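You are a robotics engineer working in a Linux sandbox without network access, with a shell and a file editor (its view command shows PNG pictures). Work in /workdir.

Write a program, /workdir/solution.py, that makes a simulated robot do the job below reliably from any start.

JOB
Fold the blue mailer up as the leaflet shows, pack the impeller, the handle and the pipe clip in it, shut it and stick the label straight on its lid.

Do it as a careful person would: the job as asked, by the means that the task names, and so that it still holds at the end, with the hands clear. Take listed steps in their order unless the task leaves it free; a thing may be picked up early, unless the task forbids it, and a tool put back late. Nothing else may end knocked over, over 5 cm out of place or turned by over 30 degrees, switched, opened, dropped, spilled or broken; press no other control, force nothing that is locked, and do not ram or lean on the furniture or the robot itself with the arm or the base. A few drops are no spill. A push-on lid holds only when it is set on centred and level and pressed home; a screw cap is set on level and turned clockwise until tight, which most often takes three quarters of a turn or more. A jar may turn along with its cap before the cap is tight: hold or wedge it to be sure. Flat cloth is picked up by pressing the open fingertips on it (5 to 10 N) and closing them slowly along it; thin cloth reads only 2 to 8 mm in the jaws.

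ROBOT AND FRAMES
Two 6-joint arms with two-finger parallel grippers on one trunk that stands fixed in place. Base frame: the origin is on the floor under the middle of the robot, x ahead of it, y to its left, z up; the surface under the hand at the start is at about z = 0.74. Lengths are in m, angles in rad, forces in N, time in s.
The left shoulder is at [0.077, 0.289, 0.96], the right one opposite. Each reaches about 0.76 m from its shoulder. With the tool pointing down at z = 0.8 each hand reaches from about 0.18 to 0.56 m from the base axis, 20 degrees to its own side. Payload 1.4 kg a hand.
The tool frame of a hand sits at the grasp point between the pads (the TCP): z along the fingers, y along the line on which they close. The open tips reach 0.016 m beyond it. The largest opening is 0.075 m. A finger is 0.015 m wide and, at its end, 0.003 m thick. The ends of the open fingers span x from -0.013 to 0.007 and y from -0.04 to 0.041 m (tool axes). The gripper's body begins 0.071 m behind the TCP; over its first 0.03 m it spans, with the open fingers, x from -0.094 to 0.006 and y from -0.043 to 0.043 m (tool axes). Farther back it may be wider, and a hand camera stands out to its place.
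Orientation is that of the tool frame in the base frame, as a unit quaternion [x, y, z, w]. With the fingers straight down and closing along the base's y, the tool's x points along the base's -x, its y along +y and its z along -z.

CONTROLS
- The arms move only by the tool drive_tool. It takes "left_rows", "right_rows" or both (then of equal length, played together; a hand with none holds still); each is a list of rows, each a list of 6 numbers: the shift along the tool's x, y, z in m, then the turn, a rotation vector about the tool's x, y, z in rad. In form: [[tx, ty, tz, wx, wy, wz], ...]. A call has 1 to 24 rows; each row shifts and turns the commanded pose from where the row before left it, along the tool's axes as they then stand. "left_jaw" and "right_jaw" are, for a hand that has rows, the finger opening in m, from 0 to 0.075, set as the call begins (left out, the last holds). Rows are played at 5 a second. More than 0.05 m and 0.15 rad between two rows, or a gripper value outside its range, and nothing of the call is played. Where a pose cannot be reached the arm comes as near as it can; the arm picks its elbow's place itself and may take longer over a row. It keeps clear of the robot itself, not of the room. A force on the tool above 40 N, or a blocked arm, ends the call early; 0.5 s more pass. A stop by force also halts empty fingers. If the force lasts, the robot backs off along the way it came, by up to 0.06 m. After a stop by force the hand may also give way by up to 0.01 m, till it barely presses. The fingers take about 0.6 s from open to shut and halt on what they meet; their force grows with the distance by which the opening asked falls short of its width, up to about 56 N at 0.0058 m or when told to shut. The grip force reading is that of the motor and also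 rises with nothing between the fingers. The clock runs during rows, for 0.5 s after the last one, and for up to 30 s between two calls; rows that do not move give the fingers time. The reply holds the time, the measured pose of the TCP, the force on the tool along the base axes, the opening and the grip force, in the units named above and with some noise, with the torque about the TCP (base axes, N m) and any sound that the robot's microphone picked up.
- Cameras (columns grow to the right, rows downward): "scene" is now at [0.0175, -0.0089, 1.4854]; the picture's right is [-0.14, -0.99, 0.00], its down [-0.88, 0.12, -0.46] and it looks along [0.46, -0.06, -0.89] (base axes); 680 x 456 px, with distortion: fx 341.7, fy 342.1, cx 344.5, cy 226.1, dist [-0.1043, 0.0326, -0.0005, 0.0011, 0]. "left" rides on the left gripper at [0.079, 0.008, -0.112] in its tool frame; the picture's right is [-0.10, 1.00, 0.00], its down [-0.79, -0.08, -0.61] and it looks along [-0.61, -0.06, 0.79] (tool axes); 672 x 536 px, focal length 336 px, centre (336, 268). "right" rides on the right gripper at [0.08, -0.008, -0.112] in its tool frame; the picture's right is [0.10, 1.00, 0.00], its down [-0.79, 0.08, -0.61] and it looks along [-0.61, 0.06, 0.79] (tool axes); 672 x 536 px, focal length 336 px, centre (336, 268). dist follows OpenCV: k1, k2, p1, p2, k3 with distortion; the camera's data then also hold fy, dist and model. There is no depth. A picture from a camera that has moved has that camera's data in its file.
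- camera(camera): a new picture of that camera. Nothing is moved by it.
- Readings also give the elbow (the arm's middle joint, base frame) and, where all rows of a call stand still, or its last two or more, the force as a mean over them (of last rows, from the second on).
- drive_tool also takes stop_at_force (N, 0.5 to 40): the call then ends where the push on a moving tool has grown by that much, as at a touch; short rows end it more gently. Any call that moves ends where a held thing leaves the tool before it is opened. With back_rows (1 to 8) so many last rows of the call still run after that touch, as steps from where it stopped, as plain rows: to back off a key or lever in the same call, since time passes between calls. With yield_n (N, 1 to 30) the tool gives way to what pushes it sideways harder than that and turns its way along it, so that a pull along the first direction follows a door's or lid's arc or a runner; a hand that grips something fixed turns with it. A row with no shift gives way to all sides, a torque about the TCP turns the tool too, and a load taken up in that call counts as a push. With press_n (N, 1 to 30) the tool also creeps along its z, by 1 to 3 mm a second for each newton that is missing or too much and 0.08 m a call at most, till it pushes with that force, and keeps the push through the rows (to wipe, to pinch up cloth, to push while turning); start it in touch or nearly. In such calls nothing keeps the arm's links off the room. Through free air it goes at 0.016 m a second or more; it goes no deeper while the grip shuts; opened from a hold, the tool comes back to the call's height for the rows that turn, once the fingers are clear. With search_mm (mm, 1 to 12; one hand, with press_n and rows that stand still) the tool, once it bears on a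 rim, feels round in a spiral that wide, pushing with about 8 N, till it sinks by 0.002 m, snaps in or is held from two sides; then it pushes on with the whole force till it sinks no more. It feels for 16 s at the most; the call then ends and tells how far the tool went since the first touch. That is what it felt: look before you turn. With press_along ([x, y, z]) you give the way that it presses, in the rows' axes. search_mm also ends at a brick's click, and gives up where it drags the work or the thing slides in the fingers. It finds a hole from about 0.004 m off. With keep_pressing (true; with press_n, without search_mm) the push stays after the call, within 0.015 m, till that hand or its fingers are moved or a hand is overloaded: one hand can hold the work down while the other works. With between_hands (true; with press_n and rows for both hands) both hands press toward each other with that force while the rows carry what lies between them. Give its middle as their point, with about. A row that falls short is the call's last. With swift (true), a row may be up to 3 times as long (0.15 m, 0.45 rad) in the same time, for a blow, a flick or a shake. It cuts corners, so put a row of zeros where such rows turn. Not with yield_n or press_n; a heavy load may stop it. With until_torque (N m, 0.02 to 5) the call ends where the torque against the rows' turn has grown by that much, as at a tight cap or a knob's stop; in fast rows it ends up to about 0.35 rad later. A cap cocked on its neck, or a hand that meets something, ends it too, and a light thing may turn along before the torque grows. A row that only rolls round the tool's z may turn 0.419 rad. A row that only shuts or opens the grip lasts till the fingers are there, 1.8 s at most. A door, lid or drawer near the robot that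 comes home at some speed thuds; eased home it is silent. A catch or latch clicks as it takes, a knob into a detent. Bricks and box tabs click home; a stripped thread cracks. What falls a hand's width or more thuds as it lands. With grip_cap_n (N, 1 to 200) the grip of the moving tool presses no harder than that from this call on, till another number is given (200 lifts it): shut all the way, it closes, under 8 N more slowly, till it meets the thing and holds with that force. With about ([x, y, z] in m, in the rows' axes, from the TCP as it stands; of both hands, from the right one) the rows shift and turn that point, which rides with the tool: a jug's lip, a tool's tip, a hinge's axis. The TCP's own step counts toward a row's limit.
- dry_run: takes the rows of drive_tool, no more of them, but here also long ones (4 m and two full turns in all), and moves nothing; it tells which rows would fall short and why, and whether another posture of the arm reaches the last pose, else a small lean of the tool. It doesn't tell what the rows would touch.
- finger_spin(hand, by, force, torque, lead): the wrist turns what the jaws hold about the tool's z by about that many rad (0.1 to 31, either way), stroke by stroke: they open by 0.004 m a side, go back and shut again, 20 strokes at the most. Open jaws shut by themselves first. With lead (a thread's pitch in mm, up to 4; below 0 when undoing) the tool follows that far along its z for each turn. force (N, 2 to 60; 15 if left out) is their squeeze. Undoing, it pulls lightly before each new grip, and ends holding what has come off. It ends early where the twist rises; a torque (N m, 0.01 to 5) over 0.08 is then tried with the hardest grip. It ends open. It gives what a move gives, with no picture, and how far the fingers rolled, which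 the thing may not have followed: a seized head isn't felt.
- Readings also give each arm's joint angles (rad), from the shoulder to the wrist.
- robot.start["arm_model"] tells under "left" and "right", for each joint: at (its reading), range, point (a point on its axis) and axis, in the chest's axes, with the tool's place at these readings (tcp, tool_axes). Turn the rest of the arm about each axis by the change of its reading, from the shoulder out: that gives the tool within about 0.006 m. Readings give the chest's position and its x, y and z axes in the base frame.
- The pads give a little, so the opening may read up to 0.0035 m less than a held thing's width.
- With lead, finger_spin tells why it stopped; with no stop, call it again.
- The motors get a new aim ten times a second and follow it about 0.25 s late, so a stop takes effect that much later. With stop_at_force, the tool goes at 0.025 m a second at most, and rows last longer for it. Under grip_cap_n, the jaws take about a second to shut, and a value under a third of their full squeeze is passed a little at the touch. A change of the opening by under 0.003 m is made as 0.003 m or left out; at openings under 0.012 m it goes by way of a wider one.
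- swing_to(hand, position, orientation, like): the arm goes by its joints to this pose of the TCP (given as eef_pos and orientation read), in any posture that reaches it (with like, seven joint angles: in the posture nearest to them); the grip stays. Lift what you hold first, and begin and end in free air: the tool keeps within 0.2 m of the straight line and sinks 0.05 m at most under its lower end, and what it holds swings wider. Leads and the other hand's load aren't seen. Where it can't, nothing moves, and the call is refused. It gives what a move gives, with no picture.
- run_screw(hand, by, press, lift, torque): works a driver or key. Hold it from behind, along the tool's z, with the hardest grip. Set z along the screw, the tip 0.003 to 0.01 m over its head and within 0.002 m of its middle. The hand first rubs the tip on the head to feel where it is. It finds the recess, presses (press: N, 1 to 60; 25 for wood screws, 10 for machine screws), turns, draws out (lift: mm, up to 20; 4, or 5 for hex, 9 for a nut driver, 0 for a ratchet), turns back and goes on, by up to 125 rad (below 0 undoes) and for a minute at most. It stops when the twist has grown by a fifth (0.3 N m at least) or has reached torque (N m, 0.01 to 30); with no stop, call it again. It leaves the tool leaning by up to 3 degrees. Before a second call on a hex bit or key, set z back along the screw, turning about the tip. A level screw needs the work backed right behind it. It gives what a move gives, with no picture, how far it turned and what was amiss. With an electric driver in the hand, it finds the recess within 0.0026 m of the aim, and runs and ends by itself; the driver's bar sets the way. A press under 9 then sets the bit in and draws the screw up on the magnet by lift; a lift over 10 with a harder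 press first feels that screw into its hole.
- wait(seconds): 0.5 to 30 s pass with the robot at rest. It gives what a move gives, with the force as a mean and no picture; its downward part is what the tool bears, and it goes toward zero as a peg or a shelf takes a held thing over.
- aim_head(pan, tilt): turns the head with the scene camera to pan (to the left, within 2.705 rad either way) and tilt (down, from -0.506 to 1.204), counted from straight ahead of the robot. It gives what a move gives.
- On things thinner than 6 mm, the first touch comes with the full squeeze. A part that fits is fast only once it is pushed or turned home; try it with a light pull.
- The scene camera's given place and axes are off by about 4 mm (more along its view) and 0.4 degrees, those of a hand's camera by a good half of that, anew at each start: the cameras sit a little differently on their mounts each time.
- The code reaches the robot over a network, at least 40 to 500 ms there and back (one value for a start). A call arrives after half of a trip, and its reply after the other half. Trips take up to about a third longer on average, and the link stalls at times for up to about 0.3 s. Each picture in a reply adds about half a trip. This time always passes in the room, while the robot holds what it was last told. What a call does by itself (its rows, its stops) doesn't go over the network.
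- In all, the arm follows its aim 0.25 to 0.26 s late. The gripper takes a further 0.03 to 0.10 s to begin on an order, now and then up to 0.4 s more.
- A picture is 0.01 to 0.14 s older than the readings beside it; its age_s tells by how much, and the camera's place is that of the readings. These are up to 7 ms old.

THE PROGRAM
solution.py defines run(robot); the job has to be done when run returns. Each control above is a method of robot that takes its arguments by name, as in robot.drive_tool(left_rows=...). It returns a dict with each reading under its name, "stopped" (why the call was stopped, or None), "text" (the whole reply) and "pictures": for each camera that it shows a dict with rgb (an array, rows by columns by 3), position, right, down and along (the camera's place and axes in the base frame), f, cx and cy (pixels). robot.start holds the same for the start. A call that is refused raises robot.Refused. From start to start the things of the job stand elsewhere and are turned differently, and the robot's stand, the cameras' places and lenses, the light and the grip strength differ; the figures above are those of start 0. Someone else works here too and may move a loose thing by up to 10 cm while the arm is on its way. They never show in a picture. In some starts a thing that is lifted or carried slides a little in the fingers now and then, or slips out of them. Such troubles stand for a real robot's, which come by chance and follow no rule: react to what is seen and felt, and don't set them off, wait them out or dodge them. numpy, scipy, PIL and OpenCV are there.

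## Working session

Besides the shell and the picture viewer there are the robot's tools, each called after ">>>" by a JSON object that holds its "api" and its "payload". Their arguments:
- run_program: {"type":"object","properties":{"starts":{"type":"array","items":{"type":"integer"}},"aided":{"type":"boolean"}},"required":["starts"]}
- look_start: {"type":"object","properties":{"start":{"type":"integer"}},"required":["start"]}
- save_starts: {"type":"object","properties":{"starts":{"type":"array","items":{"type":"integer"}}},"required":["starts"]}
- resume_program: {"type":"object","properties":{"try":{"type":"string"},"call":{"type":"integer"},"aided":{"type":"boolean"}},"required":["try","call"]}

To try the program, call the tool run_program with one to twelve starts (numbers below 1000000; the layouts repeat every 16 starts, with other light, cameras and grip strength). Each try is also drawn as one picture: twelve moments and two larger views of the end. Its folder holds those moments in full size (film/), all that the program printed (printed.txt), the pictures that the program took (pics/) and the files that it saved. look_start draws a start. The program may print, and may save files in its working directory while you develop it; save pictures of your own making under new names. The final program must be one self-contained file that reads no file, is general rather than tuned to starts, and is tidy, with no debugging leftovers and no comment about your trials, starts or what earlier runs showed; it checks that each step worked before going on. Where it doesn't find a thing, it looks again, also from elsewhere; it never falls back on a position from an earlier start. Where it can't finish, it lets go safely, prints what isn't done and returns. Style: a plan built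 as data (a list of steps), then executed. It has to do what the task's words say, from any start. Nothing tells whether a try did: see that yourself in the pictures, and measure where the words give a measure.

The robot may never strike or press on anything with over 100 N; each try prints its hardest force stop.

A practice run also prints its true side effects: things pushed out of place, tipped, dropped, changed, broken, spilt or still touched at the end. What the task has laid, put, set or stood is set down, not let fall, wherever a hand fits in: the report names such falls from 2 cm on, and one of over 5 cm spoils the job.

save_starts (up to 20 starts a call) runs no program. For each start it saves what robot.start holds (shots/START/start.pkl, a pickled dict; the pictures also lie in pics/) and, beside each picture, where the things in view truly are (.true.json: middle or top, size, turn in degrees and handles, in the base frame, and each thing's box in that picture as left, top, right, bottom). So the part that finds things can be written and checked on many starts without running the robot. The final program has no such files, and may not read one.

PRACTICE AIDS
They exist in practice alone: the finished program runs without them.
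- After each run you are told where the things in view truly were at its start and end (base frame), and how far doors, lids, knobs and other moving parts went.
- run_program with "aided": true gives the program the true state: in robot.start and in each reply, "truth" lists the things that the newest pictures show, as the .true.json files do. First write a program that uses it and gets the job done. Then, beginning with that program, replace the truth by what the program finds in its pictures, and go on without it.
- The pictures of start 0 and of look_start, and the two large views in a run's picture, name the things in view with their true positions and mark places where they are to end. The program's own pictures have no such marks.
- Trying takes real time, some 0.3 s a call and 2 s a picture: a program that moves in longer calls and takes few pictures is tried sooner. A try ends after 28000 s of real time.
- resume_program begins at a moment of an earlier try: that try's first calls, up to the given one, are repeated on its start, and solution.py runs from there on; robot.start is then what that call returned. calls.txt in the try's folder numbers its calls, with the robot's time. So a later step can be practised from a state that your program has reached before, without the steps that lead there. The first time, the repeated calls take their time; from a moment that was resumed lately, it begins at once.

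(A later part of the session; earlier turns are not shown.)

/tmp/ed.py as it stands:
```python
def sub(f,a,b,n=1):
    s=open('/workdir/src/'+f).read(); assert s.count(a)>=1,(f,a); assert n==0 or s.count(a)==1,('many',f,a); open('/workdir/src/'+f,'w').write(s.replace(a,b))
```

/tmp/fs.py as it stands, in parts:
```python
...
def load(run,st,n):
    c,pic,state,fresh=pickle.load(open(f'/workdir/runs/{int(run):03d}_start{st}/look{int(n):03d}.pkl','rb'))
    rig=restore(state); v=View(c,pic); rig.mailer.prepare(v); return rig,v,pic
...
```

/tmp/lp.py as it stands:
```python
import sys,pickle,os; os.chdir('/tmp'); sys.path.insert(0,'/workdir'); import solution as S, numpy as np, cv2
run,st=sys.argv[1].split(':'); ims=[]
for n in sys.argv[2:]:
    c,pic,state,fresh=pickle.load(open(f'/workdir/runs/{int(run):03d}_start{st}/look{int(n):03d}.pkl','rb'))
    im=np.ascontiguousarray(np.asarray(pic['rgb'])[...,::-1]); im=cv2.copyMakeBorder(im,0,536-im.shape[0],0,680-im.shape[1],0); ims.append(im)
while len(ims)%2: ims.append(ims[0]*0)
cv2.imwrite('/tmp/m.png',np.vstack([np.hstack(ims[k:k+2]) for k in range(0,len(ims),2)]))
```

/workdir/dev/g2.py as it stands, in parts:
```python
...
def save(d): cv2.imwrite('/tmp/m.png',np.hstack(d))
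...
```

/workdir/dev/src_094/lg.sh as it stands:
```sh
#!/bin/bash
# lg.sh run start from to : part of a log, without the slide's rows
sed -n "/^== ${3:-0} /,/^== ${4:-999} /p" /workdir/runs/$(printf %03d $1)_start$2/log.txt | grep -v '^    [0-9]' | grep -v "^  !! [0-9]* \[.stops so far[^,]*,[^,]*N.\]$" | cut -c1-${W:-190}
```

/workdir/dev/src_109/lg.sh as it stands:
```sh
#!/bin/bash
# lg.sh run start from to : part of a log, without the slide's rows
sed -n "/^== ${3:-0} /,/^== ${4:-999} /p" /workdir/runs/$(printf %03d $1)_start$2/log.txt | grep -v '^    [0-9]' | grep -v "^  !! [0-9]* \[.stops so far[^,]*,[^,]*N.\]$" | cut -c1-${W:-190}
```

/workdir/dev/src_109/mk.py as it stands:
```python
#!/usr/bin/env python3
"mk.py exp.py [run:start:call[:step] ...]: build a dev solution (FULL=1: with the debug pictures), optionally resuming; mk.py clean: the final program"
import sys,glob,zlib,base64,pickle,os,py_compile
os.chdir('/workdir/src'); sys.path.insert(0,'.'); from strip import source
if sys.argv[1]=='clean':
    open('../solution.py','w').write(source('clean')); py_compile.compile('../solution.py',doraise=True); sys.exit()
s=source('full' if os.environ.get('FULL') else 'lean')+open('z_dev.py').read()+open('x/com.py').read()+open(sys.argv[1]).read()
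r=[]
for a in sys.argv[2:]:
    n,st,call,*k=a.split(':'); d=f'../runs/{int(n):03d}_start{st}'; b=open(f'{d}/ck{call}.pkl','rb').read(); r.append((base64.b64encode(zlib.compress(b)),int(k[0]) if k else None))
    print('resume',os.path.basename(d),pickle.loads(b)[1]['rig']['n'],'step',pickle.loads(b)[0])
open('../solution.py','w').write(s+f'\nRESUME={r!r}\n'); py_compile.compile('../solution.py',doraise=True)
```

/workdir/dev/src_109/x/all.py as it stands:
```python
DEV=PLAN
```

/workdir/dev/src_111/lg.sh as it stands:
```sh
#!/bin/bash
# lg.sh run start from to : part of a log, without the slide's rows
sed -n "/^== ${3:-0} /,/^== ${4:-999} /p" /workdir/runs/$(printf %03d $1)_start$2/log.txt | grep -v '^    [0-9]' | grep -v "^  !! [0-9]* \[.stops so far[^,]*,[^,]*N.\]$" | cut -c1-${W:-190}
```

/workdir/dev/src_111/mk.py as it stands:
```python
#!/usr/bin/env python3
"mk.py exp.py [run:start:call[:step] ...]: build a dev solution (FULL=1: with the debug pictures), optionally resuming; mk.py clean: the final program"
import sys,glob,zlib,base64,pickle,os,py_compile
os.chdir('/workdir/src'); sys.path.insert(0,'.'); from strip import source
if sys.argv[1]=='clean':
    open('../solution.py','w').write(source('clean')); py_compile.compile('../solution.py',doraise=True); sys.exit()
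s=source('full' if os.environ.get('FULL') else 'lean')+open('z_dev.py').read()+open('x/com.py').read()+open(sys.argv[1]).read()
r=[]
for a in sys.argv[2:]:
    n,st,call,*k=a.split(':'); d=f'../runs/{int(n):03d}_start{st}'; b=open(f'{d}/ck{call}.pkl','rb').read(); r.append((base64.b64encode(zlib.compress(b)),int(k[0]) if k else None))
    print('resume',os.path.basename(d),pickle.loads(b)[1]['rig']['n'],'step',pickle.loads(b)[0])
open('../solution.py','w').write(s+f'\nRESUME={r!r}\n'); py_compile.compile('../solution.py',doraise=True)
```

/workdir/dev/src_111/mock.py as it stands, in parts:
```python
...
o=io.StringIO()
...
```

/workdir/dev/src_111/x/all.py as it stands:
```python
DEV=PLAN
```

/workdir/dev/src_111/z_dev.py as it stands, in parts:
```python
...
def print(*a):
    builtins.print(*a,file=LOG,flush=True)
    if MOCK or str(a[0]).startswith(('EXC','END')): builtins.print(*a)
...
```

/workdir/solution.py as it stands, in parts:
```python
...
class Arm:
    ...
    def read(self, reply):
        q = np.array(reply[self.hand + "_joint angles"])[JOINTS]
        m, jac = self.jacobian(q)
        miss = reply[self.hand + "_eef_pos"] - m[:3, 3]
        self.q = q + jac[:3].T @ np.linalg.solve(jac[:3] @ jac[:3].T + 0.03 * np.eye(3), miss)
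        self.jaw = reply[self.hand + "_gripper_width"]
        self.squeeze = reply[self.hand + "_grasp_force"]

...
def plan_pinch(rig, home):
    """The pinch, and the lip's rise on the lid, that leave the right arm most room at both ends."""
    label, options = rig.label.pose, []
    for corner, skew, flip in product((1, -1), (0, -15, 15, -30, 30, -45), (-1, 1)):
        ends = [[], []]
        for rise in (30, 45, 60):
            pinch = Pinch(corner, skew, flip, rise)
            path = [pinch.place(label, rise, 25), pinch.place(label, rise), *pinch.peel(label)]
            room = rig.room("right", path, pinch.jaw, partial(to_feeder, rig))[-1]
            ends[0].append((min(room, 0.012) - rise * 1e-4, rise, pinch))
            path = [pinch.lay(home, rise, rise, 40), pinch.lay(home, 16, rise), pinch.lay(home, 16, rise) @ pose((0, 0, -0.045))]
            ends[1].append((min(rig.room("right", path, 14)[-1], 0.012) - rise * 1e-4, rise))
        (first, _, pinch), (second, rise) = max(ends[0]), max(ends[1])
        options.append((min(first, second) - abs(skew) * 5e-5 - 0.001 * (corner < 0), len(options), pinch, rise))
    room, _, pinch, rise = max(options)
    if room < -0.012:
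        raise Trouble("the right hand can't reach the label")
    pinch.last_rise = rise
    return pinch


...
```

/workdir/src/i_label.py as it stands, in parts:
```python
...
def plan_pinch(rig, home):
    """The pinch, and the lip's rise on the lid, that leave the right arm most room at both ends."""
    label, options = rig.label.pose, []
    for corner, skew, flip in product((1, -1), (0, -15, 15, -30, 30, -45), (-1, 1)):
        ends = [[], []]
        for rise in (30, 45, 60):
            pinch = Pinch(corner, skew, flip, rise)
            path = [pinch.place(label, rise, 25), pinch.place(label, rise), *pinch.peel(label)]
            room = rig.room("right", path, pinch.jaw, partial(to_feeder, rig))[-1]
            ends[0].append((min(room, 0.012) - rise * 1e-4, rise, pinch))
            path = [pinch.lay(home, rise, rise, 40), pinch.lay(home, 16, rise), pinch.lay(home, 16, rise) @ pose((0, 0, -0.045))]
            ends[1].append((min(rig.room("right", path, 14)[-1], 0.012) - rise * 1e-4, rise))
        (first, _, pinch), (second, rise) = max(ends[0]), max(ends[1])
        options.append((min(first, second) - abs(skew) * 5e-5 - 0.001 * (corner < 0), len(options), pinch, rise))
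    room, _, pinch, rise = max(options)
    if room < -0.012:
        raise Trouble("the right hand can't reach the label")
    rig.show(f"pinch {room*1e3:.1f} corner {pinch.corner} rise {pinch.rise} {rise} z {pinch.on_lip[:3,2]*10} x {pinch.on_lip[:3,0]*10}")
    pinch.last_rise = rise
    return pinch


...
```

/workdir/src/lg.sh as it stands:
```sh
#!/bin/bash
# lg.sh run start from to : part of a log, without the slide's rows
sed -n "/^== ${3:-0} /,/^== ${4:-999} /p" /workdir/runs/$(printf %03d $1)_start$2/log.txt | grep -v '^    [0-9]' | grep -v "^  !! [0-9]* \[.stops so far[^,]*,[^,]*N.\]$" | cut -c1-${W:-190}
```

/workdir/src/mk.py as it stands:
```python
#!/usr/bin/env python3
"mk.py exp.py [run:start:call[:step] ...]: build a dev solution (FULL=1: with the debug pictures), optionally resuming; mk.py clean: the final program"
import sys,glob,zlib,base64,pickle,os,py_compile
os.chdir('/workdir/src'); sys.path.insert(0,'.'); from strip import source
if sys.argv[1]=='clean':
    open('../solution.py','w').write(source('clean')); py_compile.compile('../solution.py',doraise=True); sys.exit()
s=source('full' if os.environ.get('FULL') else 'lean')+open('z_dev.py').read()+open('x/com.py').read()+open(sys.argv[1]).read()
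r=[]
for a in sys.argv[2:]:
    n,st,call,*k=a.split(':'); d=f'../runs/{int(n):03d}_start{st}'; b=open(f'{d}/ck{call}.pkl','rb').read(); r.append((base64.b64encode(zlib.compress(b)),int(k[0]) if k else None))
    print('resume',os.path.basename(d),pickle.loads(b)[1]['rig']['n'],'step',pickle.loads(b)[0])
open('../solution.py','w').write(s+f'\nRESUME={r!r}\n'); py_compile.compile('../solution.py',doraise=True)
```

```bash
cd /workdir; for d in runs/{09[5-9],10[0-9],11[01]}_start*; do [ -f $d/log.txt ] && grep -q '^pinch ' $d/log.txt && echo "$d $(( $(echo $d | sed 's/.*start//') % 16 )) $(grep -h '^pinch ' $d/log.txt | head -1 | sed 's/#.*//' | cut -c1-70) | $(grep -h '^peel' $d/log.txt | grep -o ' t[0-9]* ' | tr -d '\n')| $(grep -h 'miss' $d/log.txt | cut -c8-12 | tr '\n' ' ')"; done | sort -k2 -n | cut -c6-
```

```text
097_start96 0 pinch 9.0 corner 1 rise 30 30 z [10.  0.  0.] x [ 0. 10. -0.]  |  t0  t0  t0  t0 | 0.09  0.26  0.40  0.41  
097_start97 1 pinch 9.0 corner 1 rise 30 30 z [10.  0.  0.] x [ 0. 10. -0.]  |  t1  t26  t40  t44 | @530   in p 0.91  0.93  0.87  0.59  0.57  0.56  0.20  
111_start161 1 pinch 9.0 corner 1 rise 30 30 z [10.  0.  0.] x [ 0. 10. -0.]  |  t0  t28  t39  t44 | 0.95  1.00  1.00  1.00  1.00  1.00  
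097_start98 2 pinch 4.5 corner 1 rise 60 30 z [ 8.7 -5.   0. ] x [-5.  -8.7 -0. ]  |  t0  t34  t44  t66 | 0.97  1.00  0.92  1.00  1.00  
111_start162 2 pinch 4.5 corner 1 rise 60 30 z [ 8.7 -5.   0. ] x [-5.  -8.7 -0. ]  |  t1  t22  t44  t67 | 1.02  1.00  1.02  0.99  1.00  
110_start147 3 pinch 7.2 corner -1 rise 30 30 z [ 9.7 -2.6  0. ] x [ 2.6  9.7 -0. ]  |  t0  t28  t36  t44 | 0.97  0.96  1.00  1.00  
111_start163 3 pinch 5.4 corner -1 rise 30 30 z [ 9.7 -2.6  0. ] x [ 2.6  9.7 -0. ]  |  t0  t0  t1  t8 | 
110_start148 4 pinch 6.8 corner 1 rise 45 30 z [9.7 2.6 0. ] x [-2.6  9.7 -0. ]  |  t2  t23  t40  t45 | 1.00  0.95  0.95  1.00  1.00  
111_start164 4 pinch 6.8 corner 1 rise 45 30 z [9.7 2.6 0. ] x [-2.6  9.7 -0. ]  |  t0  t24  t43  t54 | 0.98  0.98  0.97  1.00  1.00  
097_start101 5 pinch 9.0 corner 1 rise 30 30 z [10.  0.  0.] x [ 0. 10. -0.]  |  t7  t25  t38  t43 | 0.97  0.97  0.90  1.00  1.00  
111_start165 5 pinch 9.0 corner 1 rise 30 30 z [10.  0.  0.] x [ 0. 10. -0.]  |  t0  t36  t36  t43 | 1.00  0.98  0.99  1.00  
110_start150 6 pinch 7.7 corner 1 rise 30 30 z [ 9.7 -2.6  0. ] x [-2.6 -9.7 -0. ]  |  t1  t21  t35  t43 | 0.98  0.98  1.00  0.98  1.00  1.00  
111_start166 6 pinch 7.5 corner 1 rise 30 30 z [ 9.7 -2.6  0. ] x [-2.6 -9.7 -0. ]  |  t0  t35  t35  t44 | 1.00  0.98  1.00  1.00  
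111_start167 7 pinch 9.0 corner 1 rise 30 30 z [10.  0.  0.] x [ 0. 10. -0.]  |  t2  t42  t40  t43 | 1.00  0.98  0.98  1.00  1.00  
098_start104 8 pinch 7.5 corner 1 rise 45 30 z [10.  0.  0.] x [ 0. 10. -0.]  |  t2  t31  t42  t54 | 1.02  1.00  0.94  1.00  1.00  
111_start168 8 pinch 6.0 corner 1 rise 60 30 z [10.  0.  0.] x [ 0. 10. -0.]  |  t0  t25  t37  t66 | 0.97  1.00  0.97  1.00  1.00  
097_start105 9 pinch 9.0 corner 1 rise 30 30 z [10.  0.  0.] x [  0. -10.  -0.]  |  t0  t21  t34  t43 | 0.94  1.00  0.82  1.00  1.00  
111_start169 9 pinch 8.8 corner 1 rise 30 30 z [10.  0.  0.] x [  0. -10.  -0.]  |  t1  t25  t35  t44 | 0.94  0.94  1.00  1.00  
111_start170 10 pinch 9.0 corner 1 rise 30 30 z [10.  0.  0.] x [ 0. 10. -0.]  |  t14  t32  t37  t43 | 1.00  0.98  1.00  1.00  1.00  
097_start109 13 pinch 9.0 corner 1 rise 30 30 z [10.  0.  0.] x [ 0. 10. -0.]  |  t4  t25  t32  t44 | 59 th  in p 1.00  0.98  0.88  0.65  1.00  
111_start173 13 pinch 9.0 corner 1 rise 30 30 z [10.  0.  0.] x [ 0. 10. -0.]  |  t1  t31  t38  t43 | 0.98  1.00  1.00  0.97  1.00  1.00  
097_start111 15 pinch 7.5 corner 1 rise 30 30 z [ 8.7 -5.   0. ] x [-5.  -8.7 -0. ]  |  t3  t23  t35  t44 | 0.94  0.97  0.91  1.00  1.00  
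110_start143 15 pinch 7.5 corner 1 rise 30 30 z [8.7 5.  0. ] x [-5.   8.7 -0. ]  |  t15  t17  t10  t10 | 0.66  0.72  0.74  1.00  1.00  
111_start175 15 pinch 7.5 corner 1 rise 30 30 z [8.7 5.  0. ] x [-5.   8.7 -0. ]  |  t18  t19  t12  t11 | 0.26  0.98  1.00  
```

```bash
cd /workdir/src; ./lg.sh 111 175 54 57 | head -70; ls ../runs/111_start175/pics | tail -22
```

```text
== 54 take_label @843 t=1737
back #846 box(381,54,24) e(5,8,2) 
pinch 7.5 corner 1 rise 30 30 z [8.7 5.  0. ] x [-5.   8.7 -0. ] #847 
  label 1.00 [-6.9  8.8 -1.1] [ 0.9 -0.6 -0.6] #849 
  label 0.97 [ 1.  -1.2 -0. ] [-0.2 -0.7 -0. ] #852 
at [15.7 40.3 11.1] meant [14.7 42.   9. ] #855 
shut [14.1 41.6 12.5] L[-133. -323.   82.] yaw-16 t0 z[0.814, 0.831] f[0.426, -0.289, 0.777] #856 r:[-155.8 -265.6   87.1] F[1 1 0] j0.2/56 
peel [-0.6 -0.4 15.4] L[-133. -323.   91.] yaw-17 t18 z[0.815, 0.846] f[0.426, -0.289, 0.777] #857 r:[-156.9 -269.2  104.5] F[-1  0  4] j0.2/57 
peel [-2.   2.8 11.8] L[-134. -323.   97.] yaw-17 t19 z[0.811, 0.862] f[0.426, -0.289, 0.777] #858 r:[-158.8 -271.5  118.9] F[ 1  3 -3] j0.2/56 
peel [-1.1  1.8  6.3] L[-139. -337.  125.] yaw-19 t12 z[0.848, 0.881] f[0.426, -0.289, 0.777] #859 r:[-161.  -279.5  136.6] F[ 2  1 -3] j0.2/57 
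peel [-1.8  2.5  1.3] L[-144. -342.  164.] yaw-20 t11 z[0.893, 0.914] f[0.426, -0.289, 0.777] #860 r:[-163.  -282.   164.6] F[-1  0 -2] j0.2/57 
  label 0.38 [11.8  0.9  6.8] [-0.2  0.   0.2] #861 
== 55 lay_label @861 t=1767
  watch (np.float64(0.04774812202903016), np.float64(0.008454578677460082)) (np.float64(0.004048835352786718), np.float32(0.9579067), np.int64(207), 242) #865 
  watch (np.float64(0.01521160357460948), np.float64(0.014894761433733486)) (np.float64(0.0016338557914371246), np.float32(0.96980214), np.int64(113), 136) #869 
  miss 0.26 [13.1  0.7 -6.8] -1.7 [ 1.4 27.  -1.4] L[  9. -19. 105.] yaw-4 t11 z[0.834, 0.856] f[0.426, -0.289, 0.777] #871 
low #872 
hold #878 l:[24.2  5.9 70.7] F[-1  3 18] j0.0/40 lid=91 tuck=88
out L[  0. -22.  74.] yaw-4 t9 z[0.809, 0.819] f[0.426, -0.289, 0.777] #880 r:[-61.4   4.4 115.5] F[ 2  2 -4] j12.2/0 l:[23.9  6.1 70.2] F[-1  3 19] j0.0/40 
== 56 press_label @887 t=1818
  check 0 0 107 107 0.90 #888 
  miss 0.98 [-1.3 -6.5  2.9] -4.9 [-0.4 -1.8 -4.9] L[  0. -22.  69.] yaw-5 t2 z[0.807, 0.811] f[0.426, -0.289, 0.777] #890 
dab #897 l:[35.  -1.8 82.6] F[ 0  0 -2] j38.1/0 
dab #901 l:[ 33.9 -22.5  83.5] F[ 0 -1 -2] j38.1/0 
dab #905 l:[ 30.9 -43.3  83.1] F[ 1  0 -3] j38.1/0 
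dab #908 l:[ 4.1 -0.5 84.5] F[ 0  0 -3] j38.1/0 
dab #912 l:[  0.8 -20.3  82.9] F[ 0  0 -2] j38.1/0 lid=90 tuck=90
dab #916 l:[  1.6 -37.5  80.9] F[ 0 -1 -3] j38.1/0 
dab #920 l:[-27.6   3.3  81.7] F[ 1 -2 -3] j38.1/0 
dab #924 l:[-29.6 -17.1  84.1] F[ 1  1 -4] j38.1/0 
dab #928 l:[-30.6 -37.1  82.5] F[ 1  0 -2] j38.1/0 
  miss 1.00 [-1.4 -6.7  3.2] -4.8 [-0.4 -1.2 -4.8] L[  0. -22.  70.] yaw-5 t2 z[0.808, 0.811] f[0.426, -0.289, 0.777] #931 
The mailer is folded, packed, shut and labelled.
END 56 933
902_right.json
902_right.png
911_right.json
911_right.png
914_left.json
914_left.png
915_right.json
915_right.png
918_left.json
918_left.png
919_right.json
919_right.png
921_left.json
921_left.png
938_scene.json
938_scene.png
940_left.json
940_left.png
943_left.json
943_left.png
981_left.json
981_left.png
```

```bash
cd /workdir/src; ./lg.sh 110 143 54 57 | head -60; ./lg.sh 97 111 0 99 | sed -n '/take_label/,$p' | head -60
```

```text
== 54 take_label @873 t=1766
back #876 
pinch 7.5 corner 1 rise 30 30 z [8.7 5.  0. ] x [-5.   8.7 -0. ] #877 
  label 1.00 [-2.4  7.7  0.6] [ 0.8 -0.8 -0.5] #879 box(380,51,23) e(4,9,2) 
  label 0.95 [-0.4 -1.4 -0.4] [-0.1 -0.1  0. ] #882 
at [14.3 42.2  8.4] meant [14.7 42.   9. ] #885 
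shut [14.7 42.5  9.4] L[-125. -323.   82.] yaw-15 t0 z[0.814, 0.83] f[0.426, -0.289, 0.777] #886 r:[-143.2 -269.2   85.3] F[1 0 0] j0.0/58 
peel [ 0.1 -2.4 11.7] L[-125. -325.   91.] yaw-16 t15 z[0.815, 0.847] f[0.426, -0.29, 0.777] #887 r:[-145.3 -275.6  102.2] F[-1  0  3] j0.0/58 
peel [-0.7  1.2  9. ] L[-126. -325.   99.] yaw-16 t17 z[0.816, 0.863] f[0.426, -0.29, 0.777] #888 r:[-146.4 -277.9  117.3] F[ 1  2 -2] j0.0/58 
peel [0.1 0.7 3.2] L[-131. -337.  122.] yaw-18 t10 z[0.843, 0.88] f[0.426, -0.29, 0.777] #889 r:[-148.  -285.6  134.8] F[ 2  1 -3] j0.0/58 
peel [-1.3  0.9 -2. ] L[-136. -344.  157.] yaw-19 t10 z[0.882, 0.912] f[0.426, -0.29, 0.777] #890 r:[-150.7 -288.3  162.7] F[ 1 -1 -2] j0.0/58 
  label 0.43 [13.3 -0.3  7.5] [-0.4  0.   0.6] #891 
== 55 lay_label @891 t=1795
  watch (np.float64(0.06549125363792206), np.float64(0.09455017664751825)) (np.float64(0.0014937746297062704), np.float32(0.9534815), np.int64(201), 221) #895 box(380,50,22) e(4,10,3) 
  watch (np.float64(0.018285479103441075), np.float64(0.004182241454011949)) (np.float64(0.0017024144493164677), np.float32(0.97647977), np.int64(110), 132) #899 
  miss 0.66 [-3.4 -3.7  2.6] -6.2 [-0.7 32.7 -6.7] L[  5. -22.  95.] yaw-6 t46 z[0.81, 0.859] f[0.426, -0.29, 0.777] #901 
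  miss 0.72 [ 0.7 -2.7  0.2] 0.2 [-0.7 32.7  0. ] L[  9. -21.  97.] yaw0 t45 z[0.811, 0.863] f[0.426, -0.29, 0.777] #905 
  miss 0.74 [ 1.   0.2 -0.3] 0.4 [-0.5 32.   0.3] L[  9. -17.  97.] yaw1 t45 z[0.811, 0.863] f[0.426, -0.29, 0.777] #909 
low #911 
hold #917 l:[27.1  4.6 72.5] F[-1  0 18] j0.0/40 
out L[  3. -20.  74.] yaw1 t10 z[0.809, 0.82] f[0.426, -0.29, 0.777] #919 r:[-59.9  -5.8 112.5] F[ 1  1 -4] j12.0/0 l:[27.1  4.7 72.1] F[-1  0 18] j0.0/40 
== 56 press_label @926 t=1853
  check 1 2 6 2 0.86 #927 
  miss 1.00 [ 0.1 -0.7  3.3] 0.5 [-0.4 -0.4  0.5] L[  3. -20.  70.] yaw1 t1 z[0.809, 0.812] f[0.426, -0.29, 0.777] #929 
dab #936 l:[33.6  3.4 82.3] F[ 0  0 -3] j38.0/0 lid=86 tuck=94
dab #940 l:[ 36.  -19.3  83.2] F[-1 -1 -3] j38.0/0 lid=88 tuck=91
dab #944 l:[ 34.  -37.3  80.5] F[ 0  0 -3] j38.0/0 
dab #948 l:[-0.1  0.1 82.9] F[-1  0 -2] j38.0/0 
dab #952 l:[  3.4 -17.   81.1] F[ 0  0 -3] j38.0/0 
dab #956 l:[  2.8 -39.   84.4] F[ 1 -1 -2] j38.0/0 
dab #960 l:[-28.6   0.4  85.3] F[ 1 -1 -2] j38.0/0 lid=90 tuck=89
dab #964 l:[-26.2 -19.6  86.2] F[ 1 -2 -2] j38.0/0 
dab #967 l:[-27.  -39.   86.3] F[ 0  0 -2] j38.0/0 
  miss 1.00 [ 0.2 -0.3  3.6] 0.7 [-0.4 -0.2  0.7] L[  3. -20.  70.] yaw1 t1 z[0.809, 0.812] f[0.426, -0.29, 0.777] #970 box(380,50,22) e(5,9,3) 
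The mailer is folded, packed, shut and labelled.
END 56 972
== 50 take_label @915 t=1869
back #918 
pinch 7.5 corner 1 rise 30 30 z [ 8.7 -5.   0. ] x [-5.  -8.7 -0. ] #919 
  label 1.00 [-0.6  1.   0.3] [-0.2 -0.6  1.5] #921 
  label 0.97 [-0.7 -0.1  0.3] [ 0.   0.3 -0.5] #924 
peel [ 0.7 -2.4  4.1] L[-131. -278.   88.] yaw-15 t3 z[0.814, 0.843] f[0.426, -0.289, 0.777] #931 r:[-155.7 -229.2   94.2] F[ 1  0 -2] j0.0/58 
peel [ 4.8 -0.2  9.2] L[-126. -280.  100.] yaw-13 t23 z[0.815, 0.866] f[0.426, -0.289, 0.777] #933 r:[-152.7 -234.6  117.3] F[-1  1 -3] j0.0/58 
peel [-1.5 -2.6  0.7] L[-142. -288.  107.] yaw-18 t35 z[0.815, 0.88] f[0.426, -0.289, 0.777] #935 r:[-161.3 -240.8  132.2] F[ 0 -1 -1] j0.0/58 
peel [-2.3 -1.8 -2.9] L[-151. -291.  136.] yaw-22 t44 z[0.841, 0.912] f[0.426, -0.289, 0.777] #937 r:[-162.8 -242.6  161.6] F[ 0 -2 -2] j0.0/58 
== 51 lay_label @937 t=1905
  miss 0.94 [6.  6.1 1.3] 0.5 [ 0.5 27.4  0.6] L[ 12. -15.  93.] yaw-1 t27 z[0.811, 0.855] f[0.426, -0.289, 0.777] #943 
  miss 0.97 [ 0.1 -0.1  1.1] -0.2 [ 0.1 28.4 -0.2] L[  6. -21.  93.] yaw-2 t28 z[0.811, 0.855] f[0.426, -0.289, 0.777] #947 
  miss 0.91 [-0.5 -2.4  1.3] -0.7 [ 0.2  9.9 -0.7] L[  3. -23.  84.] yaw-1 t11 z[0.811, 0.837] f[0.426, -0.289, 0.777] #950 
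hold #956 l:[26.8  7.8 70.1] F[ 1  0 16] j0.0/45 
out L[ -1. -22.  72.] yaw0 t6 z[0.809, 0.815] f[0.426, -0.289, 0.777] #959 r:[-66.6  39.5 113.2] F[ 1 -1 -2] j12.1/0 l:[26.7  7.8 70. ] F[ 0 -1 16] j0.0/45 
== 52 press_label @966 t=1960
  miss 1.00 [-4.8 -3.7  2.4] -0.9 [-0.6 -1.7 -0.9] L[ -1. -22.  69.] yaw0 t2 z[0.807, 0.811] f[0.426, -0.289, 0.777] #968 box(403,12,23) e(10,6,2) 
dab #974 l:[26.4 -0.8 72.9] F[-2  1 14] j37.8/0 box(403,12,23) e(10,6,2) 
dab #978 l:[ 29.  -20.1  73.5] F[-2  3 12] j37.8/0 
dab #981 l:[ 28.3 -41.8  73.8] F[ 1 -4 14] j37.8/0 
dab #985 l:[-4.3  0.1 72.3] F[ 0  1 13] j37.8/0 
dab #988 l:[ -3.5 -19.5  72.4] F[-1  0 13] j37.8/0 
dab #991 l:[ -4.1 -41.   73. ] F[ 0 -3 16] j37.8/0 
dab #995 l:[-34.5   0.8  71.3] F[ 0 -1 14] j37.8/0 
dab #998 l:[-35.  -17.9  71.6] F[-1  1 12] j37.8/0 
dab #1002 l:[-33.1 -36.5  71.8] F[-1  0 15] j37.8/0 
  miss 1.00 [-3.5 -0.5  4.7] -0.9 [-0.6 -1.6 -0.9] L[ -1. -22.  69.] yaw0 t2 z[0.807, 0.811] f[0.426, -0.289, 0.777] #1005 box(403,12,23) e(11,5,3) 
The mailer is folded, packed, shut and labelled.
END 52 1007
```

```bash
cd /workdir/src; ./mk.py x/all.py; ls ../runs/111_start175/look8[5-9]*; python3 /tmp/lp.py 111:175 861 864 868 871; cp /workdir/dev/clean_112.py /workdir/solution.py
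```

```text
../runs/111_start175/look852.pkl
../runs/111_start175/look861.pkl
../runs/111_start175/look864.pkl
../runs/111_start175/look865.pkl
../runs/111_start175/look868.pkl
../runs/111_start175/look869.pkl
../runs/111_start175/look871.pkl
../runs/111_start175/look888.pkl
../runs/111_start175/look890.pkl
../runs/111_start175/look893.pkl
```

View /tmp/m.png

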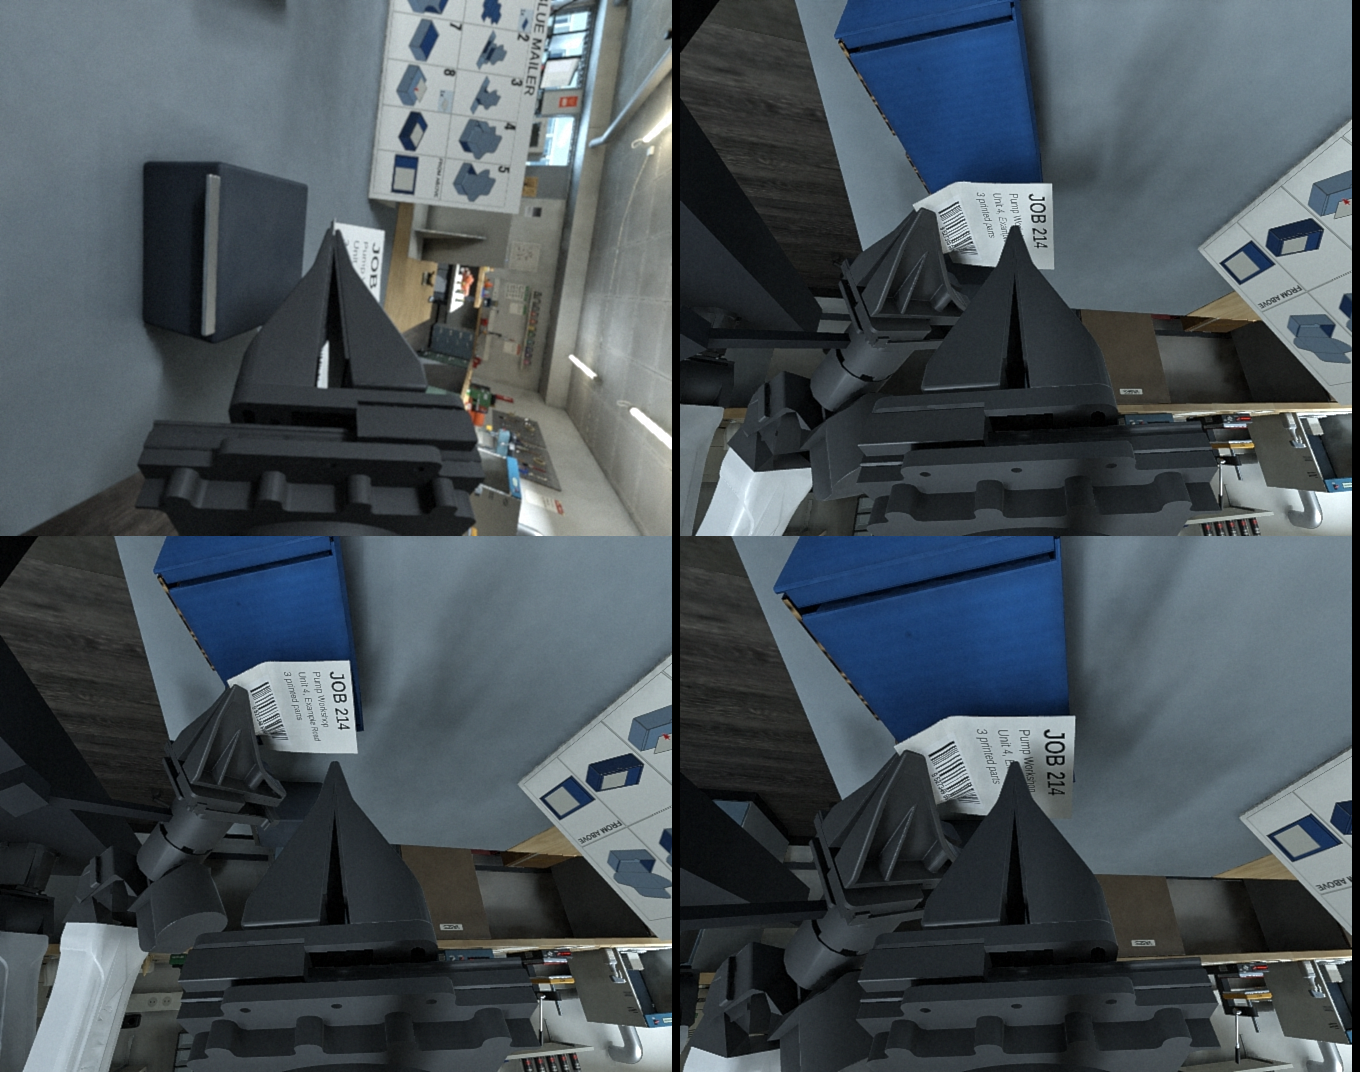

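```bash
cd /workdir/src; cp -r /workdir/src /workdir/dev/src_112; cat > /tmp/opts.py <<'E'
import re
s=open('/workdir/solution.py').read()
s=s.replace("    room, _, pinch, rise = max(options)\n","    for o in sorted(options,key=lambda o:-o[0])[:7]: print('EXC opt %.1f'%(o[0]*1e3),o[2].corner,'skew %.0f'%np.degrees(np.arctan2(o[2].on_lip[1,2],o[2].on_lip[0,2])),'x',o[2].on_lip[1,0].round(),o[2].rise,o[3])\n    raise Stop\n    room, _, pinch, rise = max(options)\n")
open('/workdir/solution.py','w').write(s)
E
./mk.py x/all.py; python3 /tmp/opts.py; time (for n in 15 31 47 4 3; do echo "-- $n"; python3 mock.py $n 2>&1 | grep 'EXC' ; done); cp /workdir/dev/clean_112.py /workdir/solution.py
```

```text
-- 15
EXC opt 7.5 1 skew -30 x -1.0 30 30
EXC opt 7.5 1 skew 30 x 1.0 30 30
EXC opt 7.2 -1 skew 15 x 1.0 30 30
EXC opt 6.8 1 skew -15 x -1.0 45 30
EXC opt 6.8 1 skew 15 x 1.0 45 30
EXC opt 6.5 -1 skew 30 x 1.0 30 30
EXC opt 6.0 1 skew 0 x -1.0 60 30
-- 31
EXC opt 7.5 1 skew -30 x -1.0 30 30
EXC opt 7.5 1 skew 30 x 1.0 30 30
EXC opt 7.2 -1 skew 15 x 1.0 30 30
EXC opt 6.8 1 skew -15 x -1.0 45 30
EXC opt 6.8 1 skew 15 x 1.0 45 30
EXC opt 6.5 -1 skew 30 x 1.0 30 30
EXC opt 6.0 1 skew 0 x -1.0 60 30
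-- 47
EXC opt 7.5 1 skew -30 x -1.0 30 30
EXC opt 7.5 1 skew 30 x 1.0 30 30
EXC opt 7.2 -1 skew 15 x 1.0 30 30
EXC opt 6.8 1 skew -15 x -1.0 45 30
EXC opt 6.8 1 skew 15 x 1.0 45 30
EXC opt 6.5 -1 skew 30 x 1.0 30 30
EXC opt 6.0 1 skew 0 x -1.0 60 30
-- 4
EXC opt 6.8 1 skew 15 x 1.0 45 30
EXC opt 6.0 1 skew 0 x -1.0 60 30
EXC opt 6.0 1 skew 0 x 1.0 60 30
EXC opt 6.0 1 skew -30 x -1.0 45 30
EXC opt 6.0 1 skew 30 x 1.0 45 30
EXC opt 5.8 -1 skew 15 x 1.0 45 30
EXC opt 5.2 1 skew -15 x -1.0 60 30
-- 3
EXC opt 7.2 -1 skew -15 x 1.0 30 30
EXC opt 0.5 1 skew -15 x 1.0 30 30
EXC opt -2.1 -1 skew -30 x 1.0 30 30
EXC opt -1003.0 1 skew 0 x -1.0 30 30
EXC opt -1003.0 1 skew 0 x 1.0 30 30
EXC opt -1003.7 1 skew -15 x -1.0 30 30
EXC opt -1003.7 1 skew 15 x -1.0 30 30
real	2m41.056s
user	2m36.942s
sys	0m3.264s
```

```bash
cd /workdir/src; python3 - <<'E'
import sys; sys.path.insert(0,'/tmp')
from ed import sub
sub('/workdir/src/i_label.py','(0, -15, 15, -30, 30, -45)','(0, -15, 15, -30, -45)')
E
grep -n "product((1, -1)" i_label.py; python3 - <<'E'
import pickle,numpy as np
from PIL import Image
ims=[]
for n,box in((871,(520,170,672,330)),(861,(360,110,470,220))):
    c,pic,*_=pickle.load(open(f'/workdir/runs/111_start175/look{n}.pkl','rb')) if 0 else (None,None)
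E
cd /workdir; ls dev/*.png | head -50; ls pics | head
```

```text
49:    for corner, skew, flip in product((1, -1), (0, -15, 15, -30, 30, -45), (-1, 1)):Traceback (most recent call last):
  File "<stdin>", line 3, in <module>
  File "/tmp/ed.py", line 2, in sub
    s=open('/workdir/src/'+f).read(); assert s.count(a)>=1,(f,a); assert n==0 or s.count(a)==1,('many',f,a); open('/workdir/src/'+f,'w').write(s.replace(a,b))
      ~~~~^^^^^^^^^^^^^^^^^^^
FileNotFoundError: [Errno 2] No such file or directory: '/workdir/src//workdir/src/i_label.py'
ls: cannot access 'dev/*.png': No such file or directory
```

```bash
cd /workdir/src; python3 - <<'E'
import sys; sys.path.insert(0,'/tmp')
from ed import sub
sub('i_label.py','(0, -15, 15, -30, 30, -45)','(0, -15, 15, -30, -45)')
E
grep -n "product((1, -1)" i_label.py; ./mk.py x/all.py; cd /tmp; python3 - <<'E'
import sys; sys.path.insert(0,'/workdir'); import solution as S
import pickle,numpy as np,glob
from PIL import Image
ims=[]
for n,box in((871,(530,200,672,342)),(861,(365,120,465,220))):
    c,pic,*_=pickle.load(open(f'/workdir/runs/111_start175/look{n}.pkl','rb'))
    ims.append(Image.fromarray(np.asarray(pic['rgb'])).crop(box).resize((600,600),Image.BICUBIC))
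im=Image.new('RGB',(1200,600)); [im.paste(a,(600*i,0)) for i,a in enumerate(ims)]; im.save('/tmp/m.png')
E
cp /workdir/dev/clean_112.py /workdir/solution.py
```

```text
49:    for corner, skew, flip in product((1, -1), (0, -15, 15, -30, -45), (-1, 1)):
```

View /tmp/m.png

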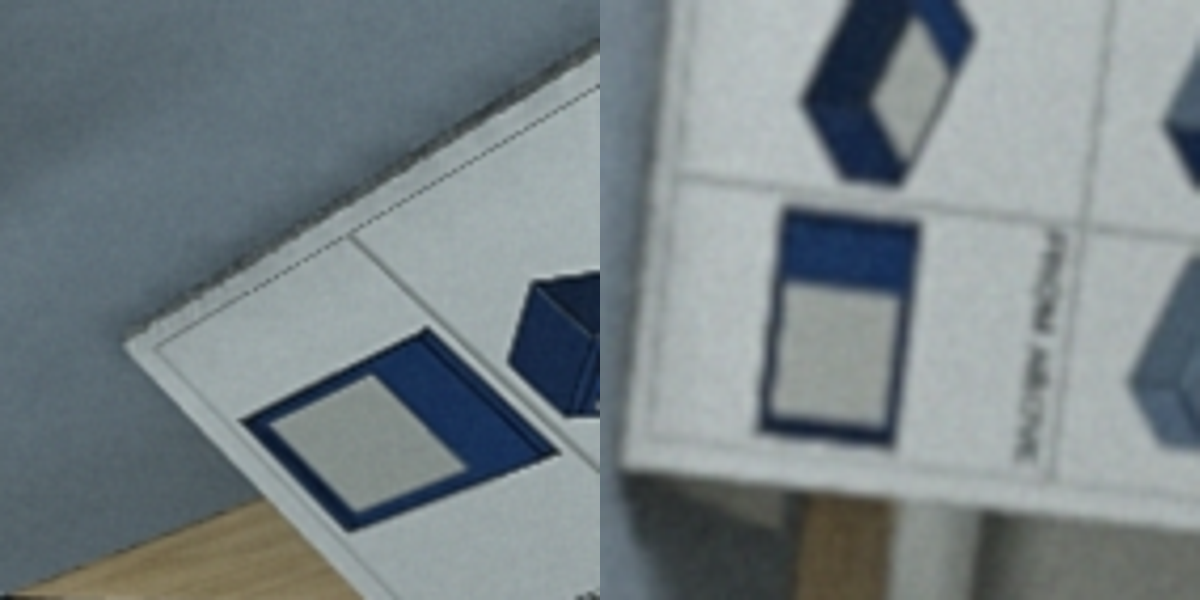

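```bash
cd /workdir; python3 - <<'E'
import json,glob,numpy as np,cv2
from PIL import Image
j=json.load(open(glob.glob('shots/0/pics/*scene.true.json')[0])); L=j if isinstance(j,list) else j['things']
print([ (t['name']) for t in L]); print([t for t in L if 'leaf' in t['name']])
tiles=[]
for n in range(16):
    f=glob.glob(f'shots/{n}/pics/*scene.true.json')[0]; j=json.load(open(f)); L=j if isinstance(j,list) else j['things']
    t=[t for t in L if 'leaf' in t['name']]
    im=Image.open(f.replace('.true.json','.png'))
    if not t: tiles.append(np.zeros((260,340,3),np.uint8)); continue
    b=[v for k,v in t[0].items() if 'box' in k][0]
    tiles.append(np.array(im.convert('RGB').crop((b[0]-4,b[1]-4,b[2]+4,b[3]+4)).resize((340,260),Image.BICUBIC)))
Image.fromarray(np.vstack([np.hstack(tiles[i:i+4]) for i in range(0,16,4)])).save('/tmp/m.png')
E
```

```text
['blue mailer', 'impeller', 'blue mailer inside', 'handle', 'pipe clip', 'label', 'blue mailer left inner wall', 'blue mailer right front ear', 'blue mailer front wall', 'blue mailer left wall top', 'blue mailer right outer wall', 'blue mailer left outer wall', 'blue mailer right wall top', 'blue mailer left back ear', 'blue mailer right inner wall', 'blue mailer left front ear']
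[]
```

View /tmp/m.png

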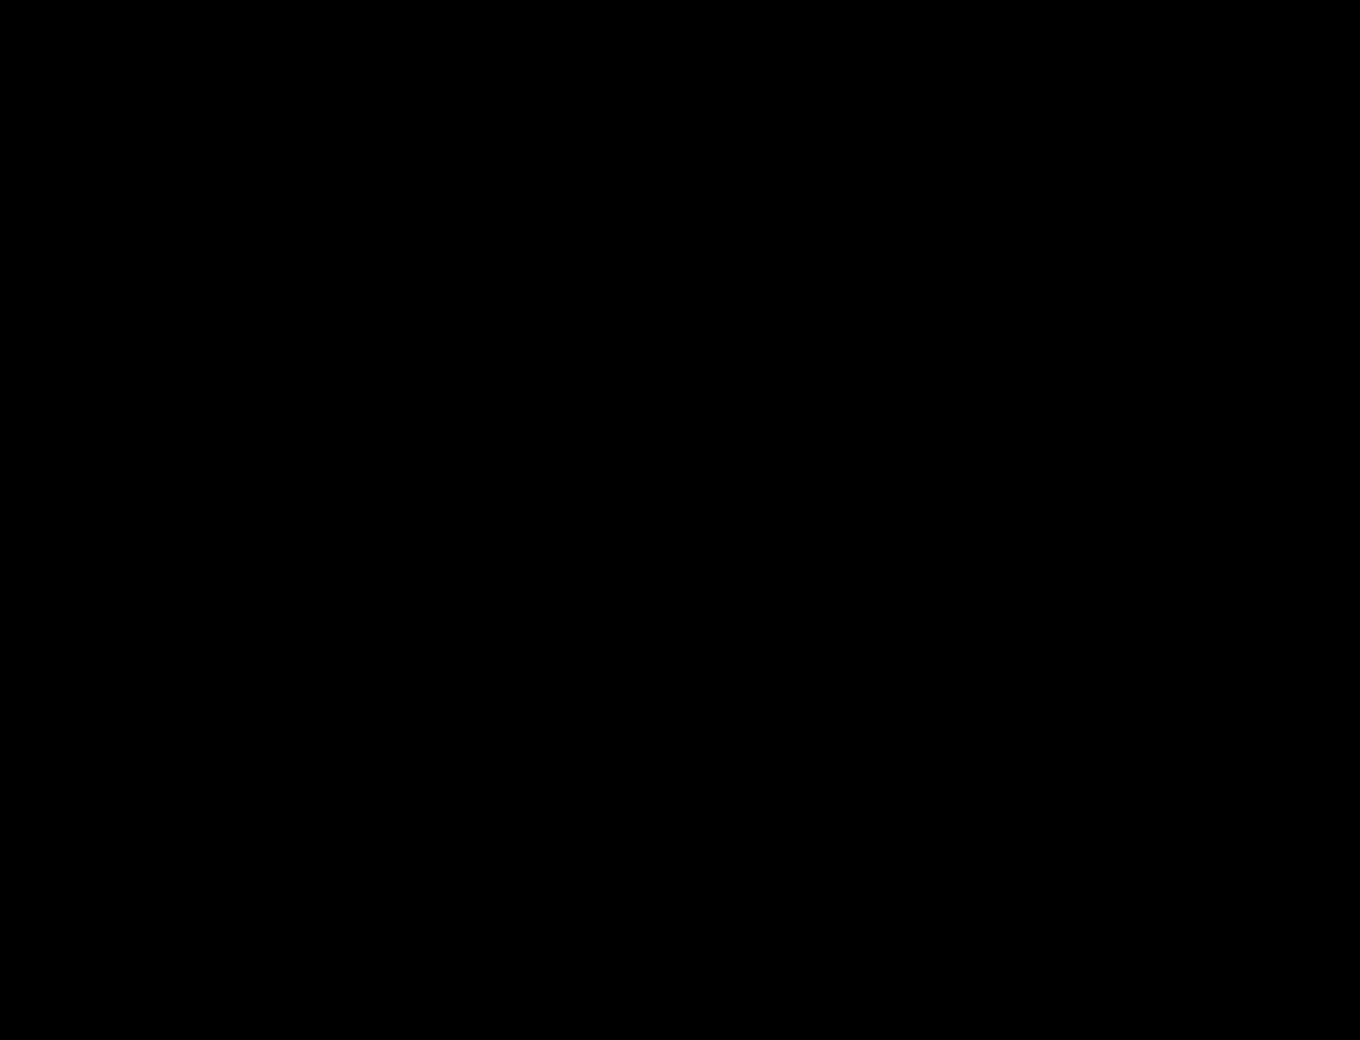

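```bash
cd /workdir; python3 - <<'E'
import json,glob,numpy as np,cv2
from PIL import Image
tiles=[]
for n in range(16):
    f=glob.glob(f'shots/{n}/pics/*scene.png')[0]
    tiles.append(np.array(Image.open(f).convert('RGB').crop((200,0,540,150)).resize((680,300),Image.BICUBIC)))
Image.fromarray(np.vstack([np.hstack(tiles[i:i+3]) for i in range(0,15,3)])).save('/tmp/m.png')
E
```

```text
(no output)
```

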